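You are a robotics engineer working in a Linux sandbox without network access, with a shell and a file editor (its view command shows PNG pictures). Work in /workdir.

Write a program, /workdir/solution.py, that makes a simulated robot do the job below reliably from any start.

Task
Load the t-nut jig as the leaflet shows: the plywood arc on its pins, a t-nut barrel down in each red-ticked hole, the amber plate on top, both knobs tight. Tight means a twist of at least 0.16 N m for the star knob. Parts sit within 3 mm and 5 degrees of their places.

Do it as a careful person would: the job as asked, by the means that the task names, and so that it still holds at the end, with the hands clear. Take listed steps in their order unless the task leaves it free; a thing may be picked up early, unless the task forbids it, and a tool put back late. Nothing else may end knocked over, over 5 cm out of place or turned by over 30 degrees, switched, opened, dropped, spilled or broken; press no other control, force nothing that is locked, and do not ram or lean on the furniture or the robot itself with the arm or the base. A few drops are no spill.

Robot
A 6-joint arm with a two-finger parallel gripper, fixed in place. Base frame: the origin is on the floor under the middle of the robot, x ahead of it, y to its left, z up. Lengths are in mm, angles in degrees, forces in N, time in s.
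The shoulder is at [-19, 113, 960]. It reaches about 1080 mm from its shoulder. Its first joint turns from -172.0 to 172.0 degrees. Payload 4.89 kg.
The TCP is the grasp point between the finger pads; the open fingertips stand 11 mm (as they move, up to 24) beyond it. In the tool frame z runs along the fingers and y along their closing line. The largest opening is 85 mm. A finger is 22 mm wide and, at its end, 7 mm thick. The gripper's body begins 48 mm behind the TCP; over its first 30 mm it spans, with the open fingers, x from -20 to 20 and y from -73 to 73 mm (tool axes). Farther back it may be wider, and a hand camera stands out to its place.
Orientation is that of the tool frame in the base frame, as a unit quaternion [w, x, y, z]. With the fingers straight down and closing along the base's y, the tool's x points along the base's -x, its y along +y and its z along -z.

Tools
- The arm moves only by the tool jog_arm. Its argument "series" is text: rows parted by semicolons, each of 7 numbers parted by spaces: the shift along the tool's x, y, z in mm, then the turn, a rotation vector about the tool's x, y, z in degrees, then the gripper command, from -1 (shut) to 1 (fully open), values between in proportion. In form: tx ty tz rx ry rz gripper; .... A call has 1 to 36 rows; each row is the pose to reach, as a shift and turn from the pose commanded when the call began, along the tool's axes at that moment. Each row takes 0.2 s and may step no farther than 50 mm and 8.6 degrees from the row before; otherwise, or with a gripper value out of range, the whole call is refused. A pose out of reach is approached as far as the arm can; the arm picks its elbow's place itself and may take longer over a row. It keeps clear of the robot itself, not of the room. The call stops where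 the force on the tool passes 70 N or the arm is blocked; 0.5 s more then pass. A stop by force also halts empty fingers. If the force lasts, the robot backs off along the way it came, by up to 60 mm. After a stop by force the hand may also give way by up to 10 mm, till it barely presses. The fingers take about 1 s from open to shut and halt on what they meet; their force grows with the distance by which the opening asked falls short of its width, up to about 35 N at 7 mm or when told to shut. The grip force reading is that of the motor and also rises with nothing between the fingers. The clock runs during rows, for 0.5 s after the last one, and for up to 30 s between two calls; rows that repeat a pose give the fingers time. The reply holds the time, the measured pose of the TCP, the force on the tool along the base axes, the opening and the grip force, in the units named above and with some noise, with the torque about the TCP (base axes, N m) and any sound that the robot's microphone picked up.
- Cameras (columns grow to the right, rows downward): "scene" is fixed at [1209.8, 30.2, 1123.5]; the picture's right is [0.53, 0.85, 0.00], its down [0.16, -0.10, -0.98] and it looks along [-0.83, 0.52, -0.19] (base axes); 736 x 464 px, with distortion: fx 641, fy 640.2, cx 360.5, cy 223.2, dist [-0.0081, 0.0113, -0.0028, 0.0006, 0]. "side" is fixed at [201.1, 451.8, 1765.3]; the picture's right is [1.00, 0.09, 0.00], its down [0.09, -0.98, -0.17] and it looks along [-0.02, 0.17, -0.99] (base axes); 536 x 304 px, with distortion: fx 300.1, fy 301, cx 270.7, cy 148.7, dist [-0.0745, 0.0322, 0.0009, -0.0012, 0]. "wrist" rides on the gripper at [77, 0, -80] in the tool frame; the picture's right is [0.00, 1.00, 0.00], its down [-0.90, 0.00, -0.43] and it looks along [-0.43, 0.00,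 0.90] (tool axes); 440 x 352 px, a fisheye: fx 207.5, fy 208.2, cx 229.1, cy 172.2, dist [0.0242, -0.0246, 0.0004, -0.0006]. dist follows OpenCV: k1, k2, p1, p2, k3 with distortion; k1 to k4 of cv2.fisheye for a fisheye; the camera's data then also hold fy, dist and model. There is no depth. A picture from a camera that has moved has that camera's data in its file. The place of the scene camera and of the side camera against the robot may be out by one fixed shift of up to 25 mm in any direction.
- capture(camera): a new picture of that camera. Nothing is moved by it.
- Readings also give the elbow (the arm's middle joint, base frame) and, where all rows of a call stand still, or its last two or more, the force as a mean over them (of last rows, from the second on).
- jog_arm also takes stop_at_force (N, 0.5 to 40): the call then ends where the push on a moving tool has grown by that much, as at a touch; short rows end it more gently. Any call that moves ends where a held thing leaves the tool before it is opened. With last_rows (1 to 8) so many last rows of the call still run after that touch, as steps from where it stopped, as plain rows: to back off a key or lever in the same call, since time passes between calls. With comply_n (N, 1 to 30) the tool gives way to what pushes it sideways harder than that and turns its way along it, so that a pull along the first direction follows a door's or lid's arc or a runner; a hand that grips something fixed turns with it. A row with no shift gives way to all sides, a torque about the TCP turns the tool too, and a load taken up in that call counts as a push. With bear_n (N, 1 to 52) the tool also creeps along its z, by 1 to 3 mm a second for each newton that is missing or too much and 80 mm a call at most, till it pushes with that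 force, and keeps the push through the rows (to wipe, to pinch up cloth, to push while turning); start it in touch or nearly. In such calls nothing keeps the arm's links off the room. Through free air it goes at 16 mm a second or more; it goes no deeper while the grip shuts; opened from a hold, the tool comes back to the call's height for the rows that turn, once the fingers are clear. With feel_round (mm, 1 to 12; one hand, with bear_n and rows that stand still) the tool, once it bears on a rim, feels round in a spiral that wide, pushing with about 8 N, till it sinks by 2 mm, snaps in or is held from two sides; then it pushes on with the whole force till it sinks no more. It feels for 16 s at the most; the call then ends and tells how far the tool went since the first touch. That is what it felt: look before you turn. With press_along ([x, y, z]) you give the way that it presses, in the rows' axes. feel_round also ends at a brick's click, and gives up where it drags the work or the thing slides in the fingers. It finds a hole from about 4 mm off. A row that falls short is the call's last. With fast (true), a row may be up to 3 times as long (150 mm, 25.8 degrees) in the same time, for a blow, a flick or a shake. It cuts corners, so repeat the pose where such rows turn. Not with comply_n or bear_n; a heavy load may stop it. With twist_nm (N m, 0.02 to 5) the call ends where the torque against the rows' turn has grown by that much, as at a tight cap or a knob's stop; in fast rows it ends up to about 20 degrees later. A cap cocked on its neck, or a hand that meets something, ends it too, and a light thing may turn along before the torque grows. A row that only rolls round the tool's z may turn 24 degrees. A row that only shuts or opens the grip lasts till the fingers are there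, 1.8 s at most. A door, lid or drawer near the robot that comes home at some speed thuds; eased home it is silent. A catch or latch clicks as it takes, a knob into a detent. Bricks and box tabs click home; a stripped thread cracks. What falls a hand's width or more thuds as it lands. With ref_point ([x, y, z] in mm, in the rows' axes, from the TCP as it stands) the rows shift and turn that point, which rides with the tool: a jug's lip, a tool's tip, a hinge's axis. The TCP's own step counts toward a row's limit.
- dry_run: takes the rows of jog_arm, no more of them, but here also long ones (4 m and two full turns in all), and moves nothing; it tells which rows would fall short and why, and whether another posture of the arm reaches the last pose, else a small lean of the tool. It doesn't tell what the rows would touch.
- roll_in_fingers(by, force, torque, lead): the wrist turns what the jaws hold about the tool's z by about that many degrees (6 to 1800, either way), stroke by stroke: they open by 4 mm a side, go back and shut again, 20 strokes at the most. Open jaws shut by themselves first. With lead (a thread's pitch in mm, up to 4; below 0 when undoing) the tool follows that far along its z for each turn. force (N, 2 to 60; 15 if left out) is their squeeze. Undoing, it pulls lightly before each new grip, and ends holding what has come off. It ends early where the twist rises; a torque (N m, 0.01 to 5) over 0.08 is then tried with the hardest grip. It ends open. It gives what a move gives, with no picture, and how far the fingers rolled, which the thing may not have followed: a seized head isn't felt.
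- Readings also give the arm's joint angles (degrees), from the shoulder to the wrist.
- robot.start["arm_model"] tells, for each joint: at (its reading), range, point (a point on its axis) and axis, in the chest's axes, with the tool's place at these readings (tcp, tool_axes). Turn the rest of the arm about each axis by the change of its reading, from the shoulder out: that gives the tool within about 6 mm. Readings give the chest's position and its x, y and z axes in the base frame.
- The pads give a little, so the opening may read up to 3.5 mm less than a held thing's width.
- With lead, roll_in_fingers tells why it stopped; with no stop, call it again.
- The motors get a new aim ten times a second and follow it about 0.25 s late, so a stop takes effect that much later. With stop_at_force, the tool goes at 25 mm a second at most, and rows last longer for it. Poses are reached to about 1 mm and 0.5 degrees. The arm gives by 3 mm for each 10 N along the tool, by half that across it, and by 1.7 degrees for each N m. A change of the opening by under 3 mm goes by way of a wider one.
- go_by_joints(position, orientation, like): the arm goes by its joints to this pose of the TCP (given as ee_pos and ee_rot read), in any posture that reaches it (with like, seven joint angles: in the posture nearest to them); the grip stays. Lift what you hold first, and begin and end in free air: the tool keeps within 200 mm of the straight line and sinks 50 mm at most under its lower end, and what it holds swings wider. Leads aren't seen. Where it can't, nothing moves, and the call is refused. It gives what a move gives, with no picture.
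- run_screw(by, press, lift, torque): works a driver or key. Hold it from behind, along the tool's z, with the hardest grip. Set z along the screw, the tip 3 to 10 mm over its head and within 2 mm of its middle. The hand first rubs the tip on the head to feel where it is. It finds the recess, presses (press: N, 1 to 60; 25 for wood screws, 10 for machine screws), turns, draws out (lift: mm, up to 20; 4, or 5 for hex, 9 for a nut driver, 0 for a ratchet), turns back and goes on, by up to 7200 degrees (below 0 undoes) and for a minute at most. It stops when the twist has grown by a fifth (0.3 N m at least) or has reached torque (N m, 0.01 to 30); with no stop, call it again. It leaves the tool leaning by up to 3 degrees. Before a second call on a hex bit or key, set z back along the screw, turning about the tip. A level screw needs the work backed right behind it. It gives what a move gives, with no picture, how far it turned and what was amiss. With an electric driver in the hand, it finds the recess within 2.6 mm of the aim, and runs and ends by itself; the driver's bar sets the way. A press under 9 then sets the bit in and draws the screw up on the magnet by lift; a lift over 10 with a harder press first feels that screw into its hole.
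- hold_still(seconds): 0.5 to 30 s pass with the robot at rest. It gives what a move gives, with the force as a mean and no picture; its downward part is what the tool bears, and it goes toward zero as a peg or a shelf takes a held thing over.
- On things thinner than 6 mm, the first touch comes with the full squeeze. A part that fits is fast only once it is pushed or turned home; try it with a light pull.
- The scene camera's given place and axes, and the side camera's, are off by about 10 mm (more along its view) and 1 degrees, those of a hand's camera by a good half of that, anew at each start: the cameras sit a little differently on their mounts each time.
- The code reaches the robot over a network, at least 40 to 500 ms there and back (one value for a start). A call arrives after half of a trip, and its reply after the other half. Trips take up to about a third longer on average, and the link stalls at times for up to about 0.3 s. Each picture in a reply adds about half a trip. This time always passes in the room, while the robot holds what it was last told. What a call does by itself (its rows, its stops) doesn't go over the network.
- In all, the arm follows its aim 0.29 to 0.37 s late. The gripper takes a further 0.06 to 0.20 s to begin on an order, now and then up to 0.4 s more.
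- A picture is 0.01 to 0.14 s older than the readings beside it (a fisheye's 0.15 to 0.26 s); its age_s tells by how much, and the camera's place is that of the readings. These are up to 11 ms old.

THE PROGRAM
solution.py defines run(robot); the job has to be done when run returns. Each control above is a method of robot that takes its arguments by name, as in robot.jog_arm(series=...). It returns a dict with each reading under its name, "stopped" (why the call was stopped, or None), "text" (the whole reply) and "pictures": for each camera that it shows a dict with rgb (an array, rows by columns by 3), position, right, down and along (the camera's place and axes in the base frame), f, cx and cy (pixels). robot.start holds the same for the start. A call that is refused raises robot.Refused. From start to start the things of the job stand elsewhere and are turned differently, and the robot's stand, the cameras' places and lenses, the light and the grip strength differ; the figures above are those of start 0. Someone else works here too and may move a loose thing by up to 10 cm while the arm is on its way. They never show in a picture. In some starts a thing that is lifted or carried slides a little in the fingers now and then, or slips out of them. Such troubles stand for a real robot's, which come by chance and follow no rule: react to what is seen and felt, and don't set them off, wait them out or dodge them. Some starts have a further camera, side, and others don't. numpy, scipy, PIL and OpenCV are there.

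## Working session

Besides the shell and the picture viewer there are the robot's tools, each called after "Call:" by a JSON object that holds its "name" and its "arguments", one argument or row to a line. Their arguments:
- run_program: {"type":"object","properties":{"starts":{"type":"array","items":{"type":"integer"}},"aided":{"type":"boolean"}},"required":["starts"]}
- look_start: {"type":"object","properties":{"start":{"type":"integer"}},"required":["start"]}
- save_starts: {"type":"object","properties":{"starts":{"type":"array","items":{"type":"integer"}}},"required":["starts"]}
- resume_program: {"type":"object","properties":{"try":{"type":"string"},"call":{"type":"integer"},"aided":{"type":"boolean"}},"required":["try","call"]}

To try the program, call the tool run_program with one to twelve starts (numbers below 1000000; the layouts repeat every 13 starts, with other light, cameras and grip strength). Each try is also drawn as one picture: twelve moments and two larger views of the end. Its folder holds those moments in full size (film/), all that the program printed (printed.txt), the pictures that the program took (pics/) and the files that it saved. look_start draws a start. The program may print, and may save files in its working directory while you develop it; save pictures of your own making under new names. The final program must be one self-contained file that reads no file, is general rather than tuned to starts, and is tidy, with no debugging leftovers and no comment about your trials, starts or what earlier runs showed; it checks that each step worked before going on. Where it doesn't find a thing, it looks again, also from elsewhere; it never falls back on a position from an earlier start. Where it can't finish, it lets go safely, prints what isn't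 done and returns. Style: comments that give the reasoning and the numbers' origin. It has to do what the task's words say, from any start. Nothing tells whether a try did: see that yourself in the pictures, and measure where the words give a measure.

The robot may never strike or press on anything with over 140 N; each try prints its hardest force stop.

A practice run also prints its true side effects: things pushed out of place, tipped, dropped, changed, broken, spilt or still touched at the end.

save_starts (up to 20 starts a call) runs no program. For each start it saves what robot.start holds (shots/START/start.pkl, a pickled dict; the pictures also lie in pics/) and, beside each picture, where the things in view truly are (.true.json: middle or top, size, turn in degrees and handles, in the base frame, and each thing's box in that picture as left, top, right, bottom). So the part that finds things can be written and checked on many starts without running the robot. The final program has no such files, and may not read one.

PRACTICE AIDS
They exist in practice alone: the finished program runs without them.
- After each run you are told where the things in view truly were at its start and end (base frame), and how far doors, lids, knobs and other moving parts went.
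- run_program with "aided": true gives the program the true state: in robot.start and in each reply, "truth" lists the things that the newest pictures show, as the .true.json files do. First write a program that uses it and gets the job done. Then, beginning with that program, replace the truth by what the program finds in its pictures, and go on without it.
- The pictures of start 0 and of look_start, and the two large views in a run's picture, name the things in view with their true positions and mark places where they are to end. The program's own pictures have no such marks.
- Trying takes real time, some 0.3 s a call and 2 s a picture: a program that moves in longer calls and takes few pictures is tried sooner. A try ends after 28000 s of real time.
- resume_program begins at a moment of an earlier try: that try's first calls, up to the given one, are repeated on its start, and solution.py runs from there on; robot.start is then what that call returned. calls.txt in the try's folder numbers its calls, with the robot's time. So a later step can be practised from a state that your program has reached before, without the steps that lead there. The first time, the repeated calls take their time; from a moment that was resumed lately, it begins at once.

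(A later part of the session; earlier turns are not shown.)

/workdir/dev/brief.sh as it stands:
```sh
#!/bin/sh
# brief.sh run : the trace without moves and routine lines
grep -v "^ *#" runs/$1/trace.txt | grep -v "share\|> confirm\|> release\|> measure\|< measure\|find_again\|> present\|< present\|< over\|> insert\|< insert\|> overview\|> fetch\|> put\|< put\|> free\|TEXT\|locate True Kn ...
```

View /workdir/runs/018_start40/film.png

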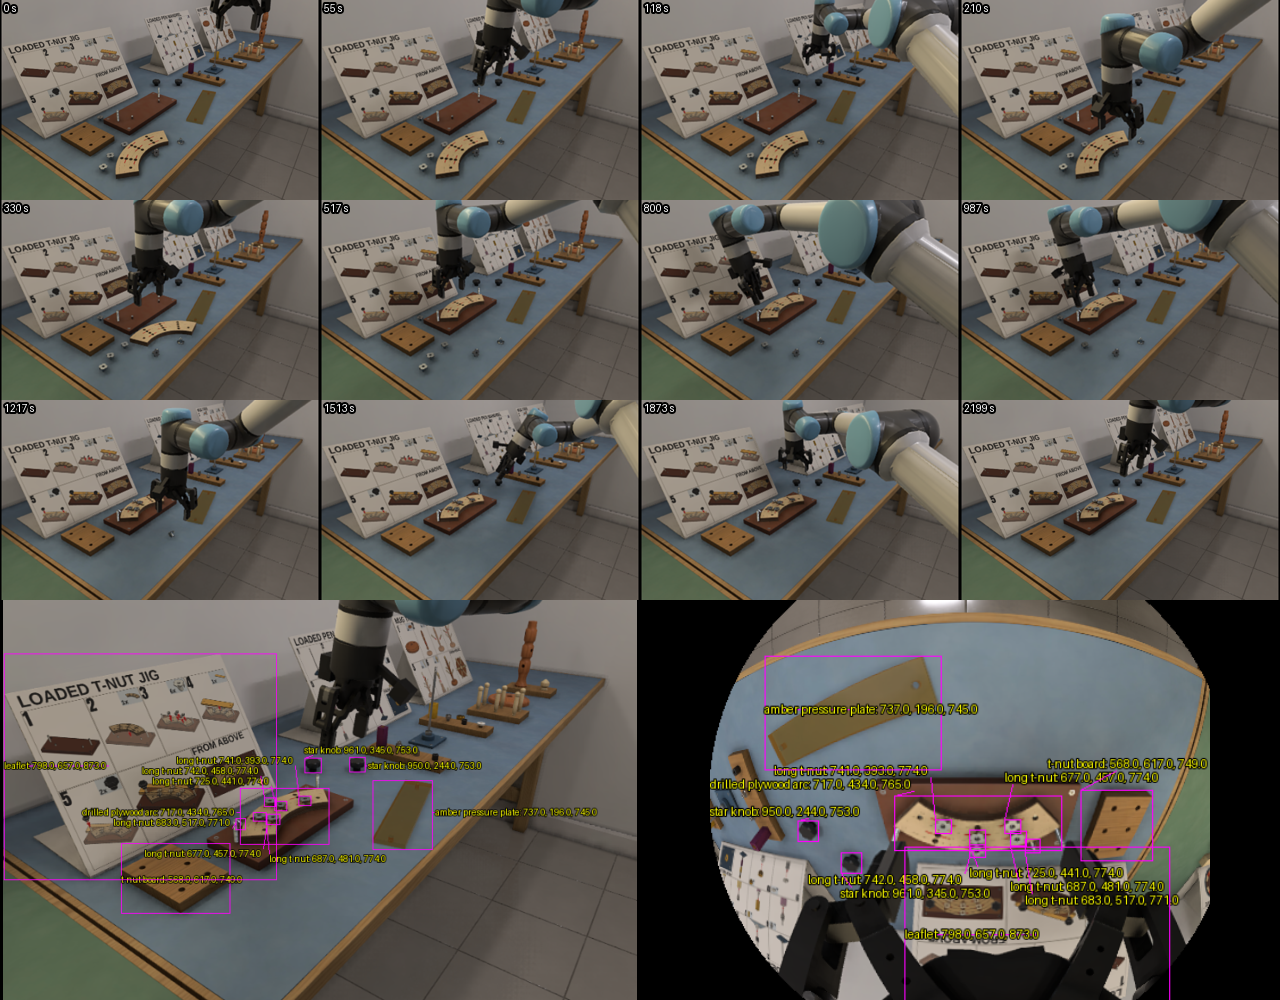

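```bash
cd /workdir && sh dev/brief.sh 018_start40 200 | tail -n +150 | grep -v "locate True Plate\|CAND knobs" | head -70; grep -n -B12 -A6 "held thing left the tool" runs/018_start40/trace.txt | cut -c1-260 | head -60
```

```text
< locate True Nut@[554.03 354.82 746.69]/63 s22.38 yaw -154.6 TRUE [553.0, 355.0, 747.0] yaw 133.0 tilt 63 2s
> grasp Nut@[554.03 354.82 746.69]/63 s22.38 P([565.61 360.32 768.07]) 34.00
< strayed [P([546.89 353.64 743.18]) 2.00] of P([547.89 351.91 743.18]) rel P([ 0.07 -1.99 -0.14]) TRUE [553.0, 355.0, 747.0] yaw 133.0 tilt 63 0s
< strayed [P([546.89 353.64 743.18]) 2.00] of P([547.89 351.91 743.18]) rel P([ 0.07 -1.99 -0.14]) TRUE [553.0, 355.0, 747.0] yaw 133.0 tilt 63 0s
< grasp None 20s
> set_down 
< release Nut@[575.29 376.05 748.26]/3 s22.38 4s
< locate True Nut@[575.04 374.95 747.26]/0 s48.82 yaw -0.7 TRUE [575.0, 376.0, 748.0] yaw 169.0 tilt 0 1s
> grasp Nut@[575.04 374.95 747.26]/0 s48.82 P([575. 374.94 773.61]) 34.00
< strayed [P([574.96 374.83 739.55]) 0.14] of P([575. 374.95 739.61]) rel P([-0.04 -0.12 -0.06]) TRUE [575.0, 376.0, 748.0] yaw 169.0 tilt 0 0s
< strayed [P([575.23 375.13 739.53]) 0.31] of P([575. 374.95 739.61]) rel P([ 0.23 0.18 -0.08]) TRUE [575.0, 376.0, 748.0] yaw 169.0 tilt 0 0s
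< fetch None 158s
< strayed [P([740.01 391.33 792.55]) 0.90] of P([740.45 392.07 792.31]) rel P([-0.44 -0.74 0.25]) TRUE [740.0, 392.0, 800.0] yaw 169.0 tilt 1 0s
< release Nut@[740.88 392.51 773.46]/0 s48.82 8s
< strayed [P([741.18 392.08 765.95]) 0.60] of P([741.03 392.67 765.92]) rel P([ 0.52 -0.31 0.03]) TRUE [741.0, 393.0, 774.0] yaw 169.0 tilt 0 0s
< load Nut@[741.06 392.64 773.57]/0 s48.82 184s
> load Nut P([764.46 402.34 765.92])
> shove Nut@[683.51 516.87 770.51]/124 s23.67
< shove False 0s
> take_stock 
CAND nuts (684,514) (634,251) (1109,157) (1106,213)
< locate True Nut@[684.38 516.56 769.9 ]/124 s21.48 yaw -113.6 TRUE [683.0, 517.0, 771.0] yaw 173.0 tilt 127 5s
< locate True Nut@[683.85 516.69 770.72]/122 s21.18 yaw -113.6 TRUE [683.0, 517.0, 771.0] yaw 173.0 tilt 127 8s
< take_stock True 176s
> shove Nut@[683.85 516.69 770.72]/122 s21.18
< shove False 0s
> take_stock 
CAND nuts (684,514) (844,136) (633,250) (1108,160) (1038,533) (1074,497)
< locate True Nut@[684.02 516.72 770.16]/127 s23.48 yaw -111.6 TRUE [683.0, 517.0, 771.0] yaw 173.0 tilt 127 4s
< locate True Nut@[684.09 516.75 770.28]/126 s21.51 yaw -110.4 TRUE [683.0, 517.0, 771.0] yaw 173.0 tilt 127 7s
< take_stock True 193s
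> shove Nut@[684.09 516.75 770.28]/126 s21.51
< shove False 0s
> take_stock 
CAND nuts (684,514) (844,136) (1038,533) (1109,159) (1122,191)
< locate True Nut@[685.03 516.41 770.38]/115 s19.11 yaw -98.7 TRUE [683.0, 517.0, 771.0] yaw 173.0 tilt 127 4s
< locate True Nut@[683.98 516.76 769.96]/123 s21.00 yaw -111.4 TRUE [683.0, 517.0, 771.0] yaw 173.0 tilt 127 7s
< take_stock True 193s
> shove Nut@[683.98 516.76 769.96]/123 s21.00
< shove False 0s
> take_stock 
CAND nuts (681,514) (844,136) (634,251) (1037,534) (1109,159) (1112,210)
< locate True Nut@[684.33 515.59 771.88]/110 s20.98 yaw -105.5 TRUE [683.0, 517.0, 771.0] yaw 173.0 tilt 127 4s
< locate True Nut@[684.01 516.78 770.41]/122 s21.61 yaw -112.2 TRUE [683.0, 517.0, 771.0] yaw 173.0 tilt 127 6s
< take_stock True 192s
> shove Nut@[684.01 516.78 770.41]/122 s21.61
< shove False 0s
> take_stock 
CAND nuts (684,514) (634,251) (844,136) (1037,534) (1109,159)
< locate True Nut@[685.04 514.97 768.61]/111 s24.43 yaw -107.3 TRUE [683.0, 517.0, 771.0] yaw 173.0 tilt 127 3s
< locate True Nut@[683.98 516.96 770.57]/124 s21.61 yaw -113.2 TRUE [683.0, 517.0, 771.0] yaw 173.0 tilt 127 7s
< take_stock True 189s
> shove Nut@[683.98 516.96 770.57]/124 s21.61
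< shove False 0s
> take_stock 
CAND nuts (684,514) (842,136) (634,251) (1038,533) (1109,159) (1075,496)
< locate True Nut@[681.61 517.66 775.12]/62 s20.95 yaw 32.1 TRUE [683.0, 517.0, 771.0] yaw 173.0 tilt 127 4s
< locate True Nut@[683.97 516.79 770.47]/123 s19.12 yaw -113.4 TRUE [683.0, 517.0, 771.0] yaw 173.0 tilt 127 7s
< take_stock True 192s
> shove Nut@[683.97 516.79 770.47]/123 s19.12
< shove False 0s
> take_stock 
CAND nuts (684,514) (634,251) (844,136) (1037,534) (1111,158) (591,773)
< locate True Nut@[687.29 519.17 766.31]/61 s19.82 yaw -106.5 TRUE [683.0, 517.0, 771.0] yaw 173.0 tilt 127 4s
< locate True Nut@[683.75 516.9 770.77]/121 s20.26 yaw -114.5 TRUE [683.0, 517.0, 771.0] yaw 173.0 tilt 127 8s
< take_stock True 200s
> shove Nut@[683.75 516.9 770.77]/121 s20.26
< shove False 0s
<! load the t-nut could not be loaded
<! load_nuts the t-nut could not be loaded
398-           share 0.80
399-       < strayed [P([467.54 545.43 739.52] rv[-0.    0.01  0.44]) 0.15] of P([467.4  545.41 739.57] rv[0.01 0.   0.44]) rel P([ 0.14  0.01 -0.05] rv[-0.01  0.    0.  ]) TRUE [467.0, 546.0, 748.0] yaw 170.0 tilt 0 0s
400-      #350 jog_ t585 [468.  545.6 773.6] yaw 224.92 lean -0.24 side 0.27 w 34.3 F [-0.6  0.4  0.6] rows 11 {'comply_n': 20, 'stop_at_force': 6}  
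401-      > confirm Nut@[467.44 545.41 747.22]/0 s48.05
402-       #352 pic 104
403-           share 0.77
404-       < strayed [P([467.55 545.48 739.5 ] rv[0.   0.01 0.44]) 0.17] of P([467.4  545.41 739.57] rv[0.01 0.   0.44]) rel P([ 0.15  0.06 -0.07] rv[-0.01  0.   -0.  ]) TRUE [467.0, 546.0, 748.0] yaw 170.0 tilt 0 0s
405-      #353 jog_ t588 [468.  545.6 773.8] yaw 224.77 lean -0.13 side 0.32 w 21.8 F [-0.7  0.1  0.4] rows 2   
406-     #354 jog_ t590 [467.8 545.5 803.4] yaw 224.92 lean -0.24 side 0.27 w 21.8 F [ 0.7 -0.1  0.2] rows 6 {'comply_n': 4}  
407-    > insert P([686.39 480.61 765.92] rv[  0.     0.   -45.07])
408-     > present P([686.39 480.61 765.92] rv[  0.     0.   -45.07]) 4.00
409-      < over [P([686.74 481.21 800.15] rv[-89.29 156.29  -0.02]) 32.00]  0s
410:      #355 jog_ t593 [685.9 480.9 840.4] yaw 239.43 lean 0.20 side 0.11 w 0.0 F [-0.5  0.9  0.3] rows 6  stopped in row 6: the held thing left the tool; the commanded pose is now the measured one 
411:      TEXT t: 593.0 | ee_pos: [685.9, 480.9, 840.4] | ee_rot: [-0.002, -0.496, 0.869, 0.0] | contact_force: [-0.5, 0.9, 0.3] | ft_torque: [0.01, -0.02, 0.02] | gripper_width: 0.0 | finger_force: 30.9 | joint angles: [27.8, 48.7, 0.0, 64.9, 113.5, 90.0, -31
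412:     <! present the held thing left the tool
413:    <! insert the held thing left the tool
414:   <! put the held thing left the tool
415-   > free 
416-    #357 jog_ t596 [685.8 481.  840.4] yaw 239.43 lean 0.14 side 0.21 w 7.7 F [-0.1  0.7  0. ] rows 2   
417-    #358 jog_ t598 [685.7 481.1 870.4] yaw 239.43 lean 0.14 side 0.21 w 7.7 F [ 0.  -0.3 -0.6] rows 7 {'comply_n': 20}  
418-   > take_stock 
419-    > overview 
420-     #359 jog_ t600 [629.9 346.  940.3] yaw 224.80 lean -8.33 side 0.04 w 85.4 F [-0.2 -0.9  0.4] rows 5   
```

```bash
cd /workdir && grep -n -B14 -A6 "<! grasp the fingers met" runs/018_start40/trace.txt | cut -c1-260 | head -60; for s in 41 43 49; do echo == $s; sh dev/brief.sh 018_start$s 200 | grep -B3 -A3 "<!" ; done
```

```text
519-     #465 jog_ t784 [689.6 484.7 830.9] yaw 100.04 lean -14.99 side -0.18 w 85.4 F [ 0.3 -0.7 -0.7] rows 16   
520-     #467 pic 139
521-     < locate True Nut@[684.22 516.87 769.6 ]/125 s21.33 yaw -109.2 TRUE [683.0, 517.0, 771.0] yaw 173.0 tilt 127 7s
522-    < measure True  56s
523-   < take_stock True  285s
524-   > put Nut P([686.39 480.61 765.92] rv[  0.     0.   -45.07])
525-    > fetch Nut
526-     > grasp Nut@[684.22 516.87 769.6 ]/125 s21.33 P([686.03 522.08 784.34] rv[  94.39 -132.74   16.64]) 34.00
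527-      #468 jog_ t800 [686.4 521.2 829.2] yaw 250.77 lean 20.04 side -0.18 w 34.2 F [-0.1 -0.2 -1.2] rows 21   
528-      #469 jog_ t801 [686.5 521.2 814.9] yaw 250.62 lean 19.95 side -0.27 w 34.2 F [ 0.8 -0.9  0.1] rows 1   
529-      > confirm Nut@[684.22 516.87 769.6 ]/125 s21.33
530-       #471 pic 140
531-       < strayed [P([686.01 522.33 774.03] rv[  75.71 -106.48   38.85]) 0.50] of P([686.26 522.76 774.03] rv[  75.71 -106.48   38.85]) rel P([0.29 0.09 0.4 ] rv[0. 0. 0.]) TRUE [683.0, 517.0, 771.0] yaw 173.0 tilt 127 0s
532-      #472 jog_ t805 [686.2 522.4 791.1] yaw 250.69 lean 20.12 side -0.28 w 34.2 F [ 0.1 -0.1  1.5] rows 11 {'comply_n': 20, 'stop_at_force': 6} stopped in row 11: the force on the tool changed by as much as was asked; the commanded pose now lies on the r 
533:     <! grasp the fingers met something beside the t-nut
534-    <! fetch the fingers met something beside the t-nut
535-   <! put the fingers met something beside the t-nut
536-   > free 
537-    #474 jog_ t807 [686.3 522.3 791.2] yaw 250.61 lean 20.04 side -0.20 w 42.1 F [0.4 0.6 0.1] rows 2   
538-    #475 jog_ t809 [686.4 522.3 821.5] yaw 250.61 lean 20.04 side -0.20 w 42.1 F [0.7 0.4 0.7] rows 6 {'comply_n': 20}  
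539-   > take_stock 
== 41
< strayed [P([340.84 635.93 739.58]) 0.40] of P([340.78 635.54 739.68]) rel P([ 0.06 0.38 -0.09]) TRUE [341.0, 636.0, 748.0] yaw -61.0 tilt 0 0s
< strayed [P([340.72 635.67 739.6 ]) 0.16] of P([340.78 635.54 739.68]) rel P([-0.06 0.12 -0.08]) TRUE [341.0, 636.0, 748.0] yaw -61.0 tilt 0 0s
< strayed [P([349.47 824.02 794.46]) 0.32] of P([349.55 824.32 794.38]) rel P([-0.07 -0.3 0.08]) TRUE [350.0, 825.0, 802.0] yaw -61.0 tilt 0 0s
<! insert the held thing left the tool
> take_stock 
< locate True Plate@[561.23 627.85 745.17]/0 s0.90 yaw 3.6 TRUE [562.0, 628.0, 745.0] yaw 4.0 tilt 0 1s
CAND knobs (663,701) (572,845) (209,815) (234,746) (209,785) (167,794) (207,845) (102,764)
--
< strayed [P([561.35 627.71 740.15]) 0.31] of P([561.24 627.86 740.17]) rel P([ 0.1 -0.15 -0.02]) TRUE [562.0, 628.0, 745.0] yaw 4.0 tilt 0 0s
< grasp None 21s
< fetch None 25s
<! present the held thing left the tool
<! insert the held thing left the tool
> take_stock 
< locate True Plate@[483.42 699.35 745.52]/0 s0.84 yaw 4.7 TRUE [484.0, 700.0, 745.0] yaw 5.0 tilt 0 0s
CAND knobs (663,701) (570,845) (236,746) (207,818) (392,746) (207,788)
--
< grasp None 24s
< fetch None 28s
< strayed [P([348.17 821.48 818.68]) 2.05] of P([349.04 822.02 819.68]) rel P([ 0.87 0.54 -1. ]) TRUE [349.0, 822.0, 824.0] yaw -180.0 tilt 0 0s
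<! insert the arm fell short of its aim
> set_down 
< release Plate@[361.63 649.09 745.76]/0 s0.84 4s
< free None 30s
== 43
> load Nut P([ 635.06 -499.41 766.48])
> grasp Nut@[ 479.84 -360.63 747.91]/0 s51.79 P([ 479.8 -360.63 774.27]) 34.00
< strayed [None inf] of P([ 479.81 -360.63 740.26]) rel TRUE [440.0, -387.0, 748.0] yaw -29.0 tilt 0 0s
<! confirm the t-nut is not where it was measured
<! grasp the t-nut is not where it was measured
> take_stock 
< locate True Plate@[ 344.7 -593.09 745. ]/0 s0.78 yaw 17.0 TRUE [344.0, -593.0, 745.0] yaw -163.0 tilt 0 3s
CAND knobs (477,-736) (388,-779) (725,-450) (502,-554) (622,-434) (589,-467) (643,-413) (703,-430)
--
< grasp None 21s
< fetch None 25s
< strayed [P([ 697.27 -463.89 817.28]) 3.03] of P([ 698.51 -465.68 819.38]) rel P([ 0.4 2.15 -2.09]) TRUE [698.0, -465.0, 828.0] yaw 13.0 tilt 1 0s
<! present the star knob has slid in the fingers
<! insert the star knob has slid in the fingers
> set_down 
< release Knob@[ 655.56 -330.06 756.98]/0 s71.36 4s
> take_stock 
== 49
> grasp Nut@[-85.43 789.77 747.22]/0 s57.21 P([-85.47 789.77 773.58]) 34.00
< strayed [P([-85.4 789.77 739.51]) 0.10] of P([-85.47 789.77 739.57]) rel P([ 0.07 0. -0.06]) TRUE [-85.0, 790.0, 748.0] yaw -175.0 tilt 0 0s
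< strayed [P([-85.58 789.9 739.52]) 0.18] of P([-85.47 789.77 739.57]) rel P([-0.11 0.13 -0.06]) TRUE [-85.0, 790.0, 748.0] yaw -175.0 tilt 0 0s
<! present the held thing left the tool
<! insert the held thing left the tool
> take_stock 
< locate True Plate@[439.63 597.17 744.9 ]/0 s0.90 yaw 5.0 TRUE [440.0, 597.0, 745.0] yaw 5.0 tilt 0 0s
CAND knobs (512,863) (498,731) (350,696) (267,696) (132,695) (108,785) (107,755) (320,696) (237,695)
--
< grasp None 22s
< fetch None 27s
< strayed [P([134.67 773. 818.06]) 2.72] of P([135.16 774.36 820.37]) rel P([-1.1 -0.93 -2.3 ]) TRUE [135.0, 775.0, 829.0] yaw -178.0 tilt 0 0s
<! present the star knob has slid in the fingers
<! insert the star knob has slid in the fingers
> set_down 
< release Knob@[ 69.88 645.96 757.37]/0 s75.39 7s
< set_down None 21s
```

```bash
cd /workdir && cat dev/show.py dev/base.py; python3 dev/show.py v/a.png runs/018_start40 135 136 137 138 139 140
```

```text
# show.py out run pic-indices... : montage of logged pictures
import sys,pickle,numpy as np,cv2
sys.path.insert(0,'/workdir/dev'); from mont import mont
L=[]
with open(sys.argv[2]+'/log.pkls','rb') as f:
    while True:
        try: L.append(pickle.load(f))
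        except EOFError: break
ims=[]
for k in sys.argv[3:]:
    e=L[int(k)]; im=e['pic']['rgb'][...,2::-1].copy(); cv2.putText(im,'%s %s'%(k,e['tag'][-30:]),(4,14),0,0.45,(0,255,255),1); ims.append(im)
mont(ims,sys.argv[1],min(len(ims),4) if len(ims)!=6 else 3,1.0 if len(ims)>3 else 1.4)
import pickle,sys,glob,os,time
sys.path.insert(0,'/workdir/dev'); from mont import mont
src=''.join(open(f).read() for f in sorted(glob.glob('/workdir/parts/*.py'))); exec(compile(src,'parts','exec'))
np.set_printoptions(suppress=True,linewidth=170,precision=2)
def load(d):
    out=[]
    with open(d+'/log.pkls','rb') as f:
        while True:
            try: out.append(pickle.load(f))
            except EOFError: return out
def view_of(e,mount=None):
    if mount is None: mount=e['state'].get('mount',np.zeros(6))
    v=View(e['pic'],mount); w,x,y,z=e['rot']; v.tool=Pose(e['pos'],Rotation.from_quat([x,y,z,w]).as_matrix())
    for box in hand_boxes(min(e['w'],85)): v.hide(v.tool(corners(box)),2)
    return v
def srgb(c): return np.clip(np.exp(c)-8,0,255).astype(np.uint8)[...,::-1].copy()
class Fake:
    def __init__(s,n): s.start=pickle.load(open(f'/workdir/shots/{n}/start.pkl','rb'))
```

View /workdir/v/a.png

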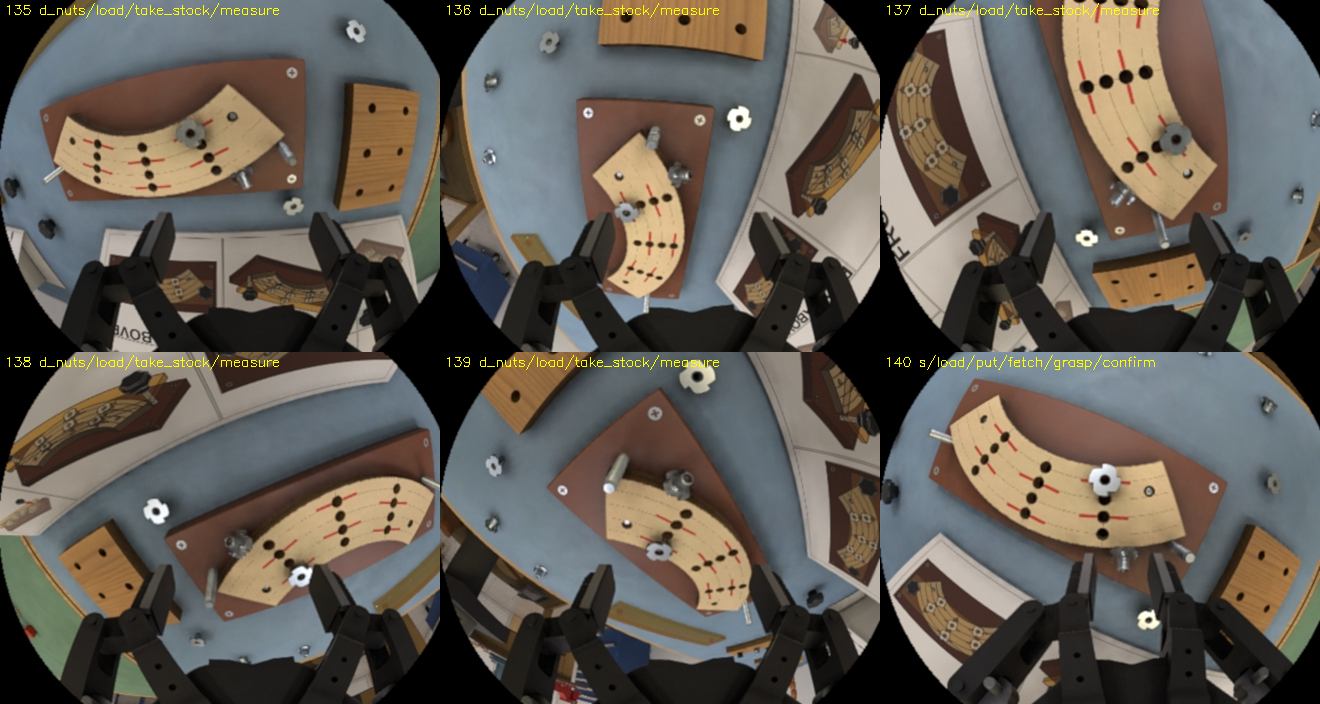

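```bash
cd /workdir && grep -n -B22 -A3 "<! insert the arm fell short" runs/018_start41/trace.txt | cut -c1-230; grep -n -B8 -A3 "<! insert the held thing left" runs/018_start41/trace.txt | cut -c1-230 | head -14
```

```text
658-      #477 pic 133
659-          share 0.98
660-      < strayed [P([483.92 699.33 740.47] rv[0.07 0.02 4.74]) 0.52] of P([483.41 699.35 740.52] rv[0.07 0.06 4.72]) rel P([ 0.5  -0.06 -0.04] rv[-0.   -0.03  0.02]) TRUE [484.0, 700.0, 745.0] yaw 5.0 tilt 0 0s
661-     #478 jog_ t806 [513.5 702.2 761.9] yaw 4.70 lean 0.00 side 0.00 w 58.1 F [ 0.1  1.  -0.5] rows 2   
662-    < grasp None  24s
663-    #479 jog_ t808 [513.8 702.1 791.8] yaw 4.59 lean 0.00 side -0.11 w 58.1 F [-0.5  0.6 -1.9] rows 6 {'comply_n': 4}  
664-   < fetch None  28s
665-   > insert P([349.66 822.43 781.49] rv[ 0.    0.   -0.01])
666-    > present P([349.66 822.43 781.49] rv[ 0.    0.   -0.01]) 5.00
667-     < over [P([319.49 822.43 802.93] rv[  0.01 180.     0.  ]) 68.00]  0s
668-     #480 jog_ t810 [513.5 702.  808. ] yaw 4.59 lean 0.00 side -0.11 w 58.1 F [-0.6  0.  -1.5] rows 1   
669-     #481 jog_ t815 [341.6 807.8 838.2] yaw 202.48 lean 0.22 side 0.04 w 58.1 F [ 0.2  0.1 -1.5] rows 22   
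670-     #482 jog_ t816 [318.8 821.7 841.3] yaw 180.34 lean 0.46 side 0.00 w 58.1 F [-0.1  0.5 -2.1] rows 3   
671-     #484 pic 134
672-         share 0.98
673-     < strayed [P([348.17 821.48 818.68] rv[  -1.34    2.35 -179.52]) 2.05] of P([349.04 822.02 819.68] rv[  -0.54    0.18 -179.66]) rel P([ 0.87  0.54 -1.  ] rv[-1.38 -0.51  0.12]) TRUE [349.0, 822.0, 824.0] yaw -180.0 tilt 0
674-    < present 68.00  18s
675-    #485 jog_ t820 [319.8 821.5 824.3] yaw 180.34 lean 0.34 side 0.12 w 58.1 F [ 0.4  0.5 -1.7] rows 6 {'comply_n': 20, 'stop_at_force': 10}  
676-    #486 jog_ t822 [320.5 821.6 816.5] yaw 180.34 lean 1.15 side 0.23 w 58.1 F [ 1.9  0.7 -0.9] rows 24 {'comply_n': 2, 'stop_at_force': 6} stopped in row 12: the force on the tool changed by as much as was asked; the commande
677-    #487 jog_ t824 [320.3 821.7 819.1] yaw 180.34 lean 0.92 side 0.12 w 58.1 F [ 0.6  0.2 -2.1] rows 2 {'comply_n': 20}  
678-    #488 jog_ t825 [320.4 822.  824.2] yaw 180.34 lean 1.03 side 0.12 w 58.1 F [ 4.2 -0.1 -3.4] rows 2 {'comply_n': 20, 'stop_at_force': 10}  
679-    #489 jog_ t831 [319.1 822.6 803.4] yaw 180.00 lean -2.18 side 0.00 w 58.1 F [ 1.2 -0.4  1.4] rows 24 {'comply_n': 2, 'stop_at_force': 6}  
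680:   <! insert the arm fell short of its aim
681-  <! put the arm fell short of its aim
682-  > free 
683-   #492 jog_ t835 [319.  822.3 832. ] yaw 180.12 lean -1.83 side 0.11 w 58.1 F [-0.5  1.2 -0.7] rows 6 {'comply_n': 4}  
275-      < over [P([349.51 822.83 800.32] rv[-89.95 155.91  -0.01]) 32.00]  0s
276-      #214 jog_ t358 [349.9 824.  828.4] yaw 239.90 lean -0.06 side 0.10 w 22.4 F [-0.7  0.1  0.4] rows 5   
277-      #216 pic 62
278-          share 0.76
279-      < strayed [P([349.47 824.02 794.46] rv[-0.05 -0.61 -0.29]) 0.32] of P([349.55 824.32 794.38] rv[ 0.26  0.02 -0.07]) rel P([-0.07 -0.3   0.08] rv[-0.3  -0.63 -0.22]) TRUE [350.0, 825.0, 802.0] yaw -61.0 tilt 0 0s
280-     < present 32.00  7s
281-     #217 jog_ t361 [350.7 822.7 816.1] yaw 240.00 lean -0.21 side 0.14 w 0.0 F [-0.3 -0.2  2.4] rows 7 {'comply_n': 20, 'stop_at_force': 10} stopped in row 7: the held thing left the tool; the commanded pose is now the measur
282-     TEXT t: 361.4 | ee_pos: [350.7, 822.7, 816.1] | ee_rot: [0.001, -0.5, 0.866, 0.002] | contact_force: [-0.3, -0.2, 2.4] | ft_torque: [-0.04, 0.04, -0.02] | gripper_width: 0.0 | finger_force: 17.4 | joint angles: [61.7, 63.
283:    <! insert the held thing left the tool
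284-   <! put the held thing left the tool
285-   > free 
286-    #219 jog_ t364 [350.5 822.1 816.6] yaw 240.00 lean -0.11 side 0.20 w 7.9 F [ 0.  -1.   3.9] rows 2   
--
587-    #417 jog_ t700 [531.2 626.  791.1] yaw 183.32 lean 0.23 side 0.12 w 58.1 F [ 1.3 -0.5 -1.6] rows 6 {'comply_n': 4}  
```

```bash
cd /workdir && sh dev/brief.sh 018_start49 170 | grep -v "strayed\|< grasp\|< fetch\|CAND knobs\|locate True Plate" | tail -n +18 | head -130
```

```text
< locate False Knob@[277.31 695.17 767.05]/87 s5.80 yaw 88.8 TRUE [499.0, 730.0, 753.0] yaw 162.0 tilt 0 24s
< locate False Knob@[248.28 699.57 767.57]/85 s11.18 yaw 91.1 TRUE [499.0, 730.0, 753.0] yaw 162.0 tilt 0 11s
< locate False Knob@[246.61 699.55 767.14]/87 s9.00 yaw 89.6 TRUE [499.0, 730.0, 753.0] yaw 162.0 tilt 0 26s
< locate False Knob@[124.94 694.16 766.76]/87 s14.76 yaw 90.9 TRUE [499.0, 730.0, 753.0] yaw 162.0 tilt 0 11s
< locate False Knob@[123.41 694.5 764.78]/91 s10.18 yaw -94.7 TRUE [499.0, 730.0, 753.0] yaw 162.0 tilt 0 31s
< locate False Knob@[112.52 788.98 774.61]/84 s10.46 yaw 60.9 TRUE [499.0, 730.0, 753.0] yaw 162.0 tilt 0 12s
< locate False Knob@[116.56 791.26 770.05]/176 s8.18 yaw -179.8 TRUE [499.0, 730.0, 753.0] yaw 162.0 tilt 0 31s
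< locate False Knob@[ 96.35 751.53 758.38]/116 s11.45 yaw 178.2 TRUE [499.0, 730.0, 753.0] yaw 162.0 tilt 0 13s
< locate False Knob@[ 91.78 751.24 755.54]/81 s6.59 yaw -1.2 TRUE [499.0, 730.0, 753.0] yaw 162.0 tilt 0 22s
CAND nuts (56,888) (240,858) (311,626) (557,809) (-85,791) (101,843) (560,830) (578,806) (-88,831) (581,827) (-30,990) (80,591)
< locate True Nut@[ 56.74 886.83 747.21]/0 s54.88 yaw 1.1 TRUE [57.0, 887.0, 748.0] yaw 151.0 tilt 0 1s
< locate True Nut@[240.65 856.83 747.18]/0 s55.49 yaw 0.4 TRUE [241.0, 857.0, 748.0] yaw 109.0 tilt 0 1s
< locate True Nut@[309.55 625.65 746.56]/61 s30.81 yaw -76.9 TRUE [310.0, 626.0, 747.0] yaw 163.0 tilt 63 4s
< locate True Nut@[309.27 625.76 746.52]/62 s28.32 yaw -74.6 TRUE [310.0, 626.0, 747.0] yaw 163.0 tilt 63 6s
< locate True Nut@[-85.43 789.54 747.33]/0 s54.19 yaw -0.1 TRUE [-85.0, 790.0, 748.0] yaw -175.0 tilt 0 1s
< locate True Nut@[101.64 841.89 747.32]/0 s54.24 yaw 0.0 TRUE [102.0, 842.0, 748.0] yaw 101.0 tilt 0 1s
< locate False Nut@[555.75 811.76 746.76]/63 s1.15 yaw -90.8 TRUE [310.0, 626.0, 747.0] yaw 163.0 tilt 63 2s
< locate False Nut@[549.83 818.05 747.34]/0 s0.84 yaw 0.0 TRUE [310.0, 626.0, 747.0] yaw 163.0 tilt 63 4s
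< locate False Nut@[557.73 840.12 746.76]/63 s1.86 yaw -42.6 TRUE [241.0, 857.0, 748.0] yaw 109.0 tilt 0 2s
< locate False Nut@[546.97 843.11 746.76]/63 s2.78 yaw -36.7 TRUE [241.0, 857.0, 748.0] yaw 109.0 tilt 0 3s
< locate False Nut@[582.15 802.79 746.76]/63 s1.70 yaw -147.8 TRUE [310.0, 626.0, 747.0] yaw 163.0 tilt 63 1s
< locate False Nut@[582.14 802.64 746.76]/63 s0.84 yaw -148.4 TRUE [310.0, 626.0, 747.0] yaw 163.0 tilt 63 2s
< locate True Nut@[-89.46 831.85 747.17]/0 s57.26 yaw 0.8 TRUE [-89.0, 832.0, 748.0] yaw -169.0 tilt 0 1s
< take_stock False 1268s
> grasp Arc@[ 86.01 614.25 747.05]/0 s1.00 P([ 87.82 628.45 760.38]) 75.00
< release Arc@[249.77 762.76 765.58]/0 s1.00 6s
< load Arc@[249.48 762.89 765.19]/0 s1.00 1364s
> load_nuts Arc@[249.48 762.89 765.19]/0 s1.00
> load Nut P([203.91 751.49 765.99])
> take_stock 
CAND nuts (309,626) (240,858) (56,890) (-85,791) (101,843) (-87,827) (-88,848) (99,822) (249,839) (84,857) (-48,1041) (41,875)
< locate True Nut@[309.36 625.27 745.11]/60 s26.07 yaw -77.9 TRUE [310.0, 626.0, 747.0] yaw 163.0 tilt 63 3s
< locate True Nut@[309.16 625.36 746.69]/60 s26.33 yaw -74.5 TRUE [310.0, 626.0, 747.0] yaw 163.0 tilt 63 7s
< locate True Nut@[240.52 856.72 747.39]/0 s53.16 yaw -0.3 TRUE [241.0, 857.0, 748.0] yaw 109.0 tilt 0 2s
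< locate True Nut@[ 56.44 886.63 747.34]/0 s53.18 yaw -0.3 TRUE [57.0, 887.0, 748.0] yaw 151.0 tilt 0 1s
< locate True Nut@[-85.43 789.77 747.22]/0 s57.21 yaw -0.0 TRUE [-85.0, 790.0, 748.0] yaw -175.0 tilt 0 1s
< locate True Nut@[101.6 841.79 747.18]/0 s54.94 yaw 0.9 TRUE [102.0, 842.0, 748.0] yaw 101.0 tilt 0 1s
< locate True Nut@[-89.57 831.84 747.18]/0 s56.28 yaw -0.3 TRUE [-89.0, 832.0, 748.0] yaw -169.0 tilt 0 1s
< take_stock True 288s
> grasp Nut@[-85.43 789.77 747.22]/0 s57.21 P([-85.47 789.77 773.58]) 34.00
<! present the held thing left the tool
<! insert the held thing left the tool
> take_stock 
CAND nuts (56,890) (309,626) (101,843) (240,858) (-88,833) (12,791) (-30,1008) (-27,987) (237,837) (120,834) (-90,812) (65,870) (188,687)
< locate True Nut@[ 56.48 886.72 747.27]/0 s56.81 yaw 0.0 TRUE [57.0, 887.0, 748.0] yaw 151.0 tilt 0 1s
< locate True Nut@[305.59 628.89 749.72]/137 s23.87 yaw -16.1 TRUE [310.0, 626.0, 747.0] yaw 163.0 tilt 63 3s
< locate True Nut@[309.06 625.51 746.71]/60 s27.76 yaw -75.2 TRUE [310.0, 626.0, 747.0] yaw 163.0 tilt 63 8s
< locate True Nut@[101.4 841.33 747.4 ]/0 s54.56 yaw -0.4 TRUE [102.0, 842.0, 748.0] yaw 101.0 tilt 0 1s
< locate True Nut@[240.34 856.68 747.24]/0 s56.56 yaw -0.4 TRUE [241.0, 857.0, 748.0] yaw 109.0 tilt 0 1s
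< locate True Nut@[-89.36 831.74 747.27]/0 s59.72 yaw 0.3 TRUE [-89.0, 832.0, 748.0] yaw -169.0 tilt 0 1s
< locate True Nut@[ 10.82 781.42 772.1 ]/112 s23.10 yaw -94.6 TRUE [13.0, 790.0, 765.0] yaw 171.0 tilt 63 5s
< locate True Nut@[ 12.78 790.29 764.89]/61 s27.73 yaw -118.3 TRUE [13.0, 790.0, 765.0] yaw 171.0 tilt 63 7s
< take_stock True 319s
> grasp Nut@[ 12.78 790.29 764.89]/61 s27.73 P([ 15.66 795.64 787.62]) 34.00
> set_down 
< release Nut@[ -2.41 574.57 747.72]/0 s27.73 5s
< set_down None 25s
< locate True Nut@[ -2.66 574.54 747.31]/0 s49.29 yaw 0.6 TRUE [-2.0, 575.0, 748.0] yaw 39.0 tilt 0 1s
> grasp Nut@[ -2.66 574.54 747.31]/0 s49.29 P([ -2.7 574.54 773.67]) 34.00
< release Nut@[203.83 751.78 773.61]/0 s49.29 6s
< load Nut@[203.94 751.49 773.64]/0 s49.29 764s
> load Nut P([194.21 774.9 765.99])
> grasp Nut@[-89.36 831.74 747.27]/0 s59.72 P([-89.4 831.74 773.63]) 34.00
< release Nut@[194.35 774.97 773.37]/0 s59.72 6s
< load Nut@[194.25 774.9 773.64]/0 s59.72 47s
> load Nut P([249.48 773.22 765.99])
> grasp Nut@[101.4 841.33 747.4 ]/0 s54.56 P([101.36 841.33 773.76]) 34.00
< release Nut@[249.45 773.51 773.7 ]/0 s54.56 6s
< load Nut@[249.52 773.22 773.64]/0 s54.56 49s
> load Nut P([249.48 798.56 765.99])
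> grasp Nut@[ 56.48 886.72 747.27]/0 s56.81 P([ 56.45 886.72 773.62]) 34.00
< release Nut@[249.11 798.74 773.27]/0 s56.81 8s
< load Nut@[249.52 798.56 773.64]/0 s56.81 53s
> load Nut P([295.06 751.49 765.99])
> grasp Nut@[240.34 856.68 747.24]/0 s56.56 P([240.31 856.68 773.6 ]) 34.00
< release Nut@[295.52 751.5 773.55]/0 s56.56 7s
< load Nut@[295.1 751.49 773.64]/0 s56.56 61s
> load Nut P([304.76 774.9 765.99])
> grasp Nut@[309.06 625.51 746.71]/60 s27.76 P([305.82 637.79 768.31]) 34.00
> set_down 
< release Nut@[237.74 622.27 747.63]/0 s27.76 5s
< set_down None 21s
< locate True Nut@[236.52 622.02 747.24]/0 s55.21 yaw 0.2 TRUE [237.0, 622.0, 748.0] yaw 99.0 tilt 0 2s
> grasp Nut@[236.52 622.02 747.24]/0 s55.21 P([236.49 622.02 773.59]) 34.00
< release Nut@[305.19 774.89 773.44]/0 s55.21 8s
< load Nut@[304.8 774.9 773.64]/0 s55.21 110s
< load_nuts None 1141s
> load Plate P([249.48 772.55 781.29])
> grasp Plate@[439.63 597.17 744.9 ]/0 s0.90 P([409.78 594.52 761.22]) 71.00
< release Plate@[249.41 772.86 786.62]/0 s0.90 10s
< load Plate@[249.48 772.55 786.29]/0 s0.90 103s
> load Knob P([133.48 772.55 791.29])
> grasp Knob@[498.75 729.52 752.77]/0 s75.39 P([498.72 729.52 776.24]) 47.00
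<! present the star knob has slid in the fingers
<! insert the star knob has slid in the fingers
> set_down 
< release Knob@[ 69.88 645.96 757.37]/0 s75.39 7s
< set_down None 21s
< free None 28s
> take_stock 
CAND nuts (120,773) (120,752) (120,794) (-28,990) (183,833) (225,833) (162,831) (204,833) (717,849)
< take_stock True 117s
> grasp Knob@[ 69.49 647.2 752.87]/0 s71.72 P([ 69.47 647.18 776.34]) 47.00
> tighten 
< tighten None 253s
< release Knob@[133.63 772.14 807.97]/0 s71.72 5s
< load Knob@[133.51 772.55 804.29]/0 s71.72 523s
> load Knob P([365.48 772.56 791.29])
> grasp Knob@[512.05 862.34 752.73]/0 s73.28 P([509.13 857.3 775.18]) 47.00
> set_down 
< release Knob@[501.35 742.96 752.83]/0 s73.28 5s
> grasp Knob@[501.24 743.42 752.73]/0 s77.95 P([501.22 743.42 776.21]) 47.00
> tighten 
< tighten None 286s
< release Knob@[366.32 773.38 806.63]/0 s77.95 7s
< load Knob@[365.51 772.56 804.29]/0 s77.95 439s
```

```bash
cd /workdir && sh dev/brief.sh 018_start49 190 | head -22; grep -n "pic" runs/018_start49/trace.txt | sed -n '1,30p' | tr '\n' ' '; cat /tmp/m.py; python3 /tmp/m.py v/a.png runs/018_start49:0
```

```text
> find_jig 
< find_jig P([249.48 760.55 739.69]) 80s
> load Arc P([249.48 760.55 757.69])
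> take_stock 
> map_others <<run_path>.Survey object at 0x7f0f025fdd30> [[[109.48 700.55 757.69]
[389.48 700.56 757.69]
[389.48 820 [[ 3.83 579.71 754.69]
[ 9.46 583.98 754.69]
[ 15.36 587 [[309.25 552.81 749.69]
[573.79 580.62 749.69]
[567.73 638]
< locate True Arc@[ 86.01 614.25 747.05]/0 s1.00 yaw -7.2 TRUE [86.0, 615.0, 747.0] yaw -7.0 tilt 0 2s
< locate True Plate@[439.7 597.21 744.62]/0 s0.93 yaw 5.1 TRUE [440.0, 597.0, 745.0] yaw 5.0 tilt 0 1s
CAND knobs (498,731) (564,813) (338,696) (281,696) (251,696) (132,696) (108,780) (107,750)
< locate False Knob@[561.95 821.45 757.17]/89 s1.68 yaw -124.6 TRUE [513.0, 863.0, 753.0] yaw -101.0 tilt 0 11s
< locate False Knob@[555.64 816.91 757.17]/89 s1.88 yaw 94.1 TRUE [513.0, 863.0, 753.0] yaw -101.0 tilt 0 8s
< locate False Knob@[337.77 694.39 774.86]/90 s9.67 yaw 90.3 TRUE [499.0, 730.0, 753.0] yaw 162.0 tilt 0 12s
< locate False Knob@[333.48 686.48 758.07]/115 s5.42 yaw -90.2 TRUE [499.0, 730.0, 753.0] yaw 162.0 tilt 0 23s
< locate False Knob@[273.25 695.05 772.97]/89 s11.29 yaw -89.6 TRUE [499.0, 730.0, 753.0] yaw 162.0 tilt 0 11s
< locate False Knob@[277.31 695.17 767.05]/87 s5.80 yaw 88.8 TRUE [499.0, 730.0, 753.0] yaw 162.0 tilt 0 24s
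< locate False Knob@[248.28 699.57 767.57]/85 s11.18 yaw 91.1 TRUE [499.0, 730.0, 753.0] yaw 162.0 tilt 0 11s
< locate False Knob@[246.61 699.55 767.14]/87 s9.00 yaw 89.6 TRUE [499.0, 730.0, 753.0] yaw 162.0 tilt 0 26s
5:  #5 pic 0 7:  #8 pic 1 9:  #11 pic 2 11:  #14 pic 3 13:  #17 pic 4 15:  #20 pic 5 17:  #23 pic 6 20:  #27 pic 7 22:  #30 pic 8 32:   #37 pic 9 34:   #40 pic 10 36:   #43 pic 11 38:   #46 pic 12 40:   #49 pic 13 42:   #52 pic 14 44:   #55 pic 15 46:   #58 pic 16 56:    #61 pic 17 58:    #64 pic 18 60:    #67 pic 19 62:    #70 pic 20 67:    #73 pic 21 69:    #76 pic 22 71:    #79 pic 23 73:    #82 pic 24 79:    #85 pic 25 81:    #88 pic 26 86:    #91 pic 27 88:    #94 pic 28 91:    #97 pic 29 exec(open('/workdir/dev/base.py').read())
ims=[]
for d in sys.argv[2:]:
    d,_,k=d.partition(':'); k=int(k or 0)
    L=load(d); jig=level(*L[-1]['state']['jig']); E=[e for e in L if e['tag'].endswith(('survey','take_stock'))][8*k:8*k+8]; V=[view_of(e) for e in E]
    T=list({tuple(t['centre']):t for e in E for t in e['truth']}.values()); S=Survey(V,jig)
    im=srgb(S.blend(35.))
    for t in T:
        if 'long t-nut' in t['name']:
            print(d[-7:],np.round(jig.local(t['centre'])),t['tilt'],end='; '); cv2.circle(im,tuple(np.round(S.grid.cells(np.array(t['centre'],float))).astype(int)),11,(0,0,255),1)
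    print()
    ims.append(cv2.resize(im[::-1][140:400,130:430].copy(),None,fx=1.6,fy=1.6))
mont(ims,sys.argv[1],3,1.0)
start49 [-338.   71.    8.] 0; start49 [-192.  126.    8.] 0; start49 [-8. 96.  8.] 0; start49 [  61. -135.    7.] 63; start49 [-334.   29.    8.] 0; start49 [-147.   81.    8.] 0; 
```

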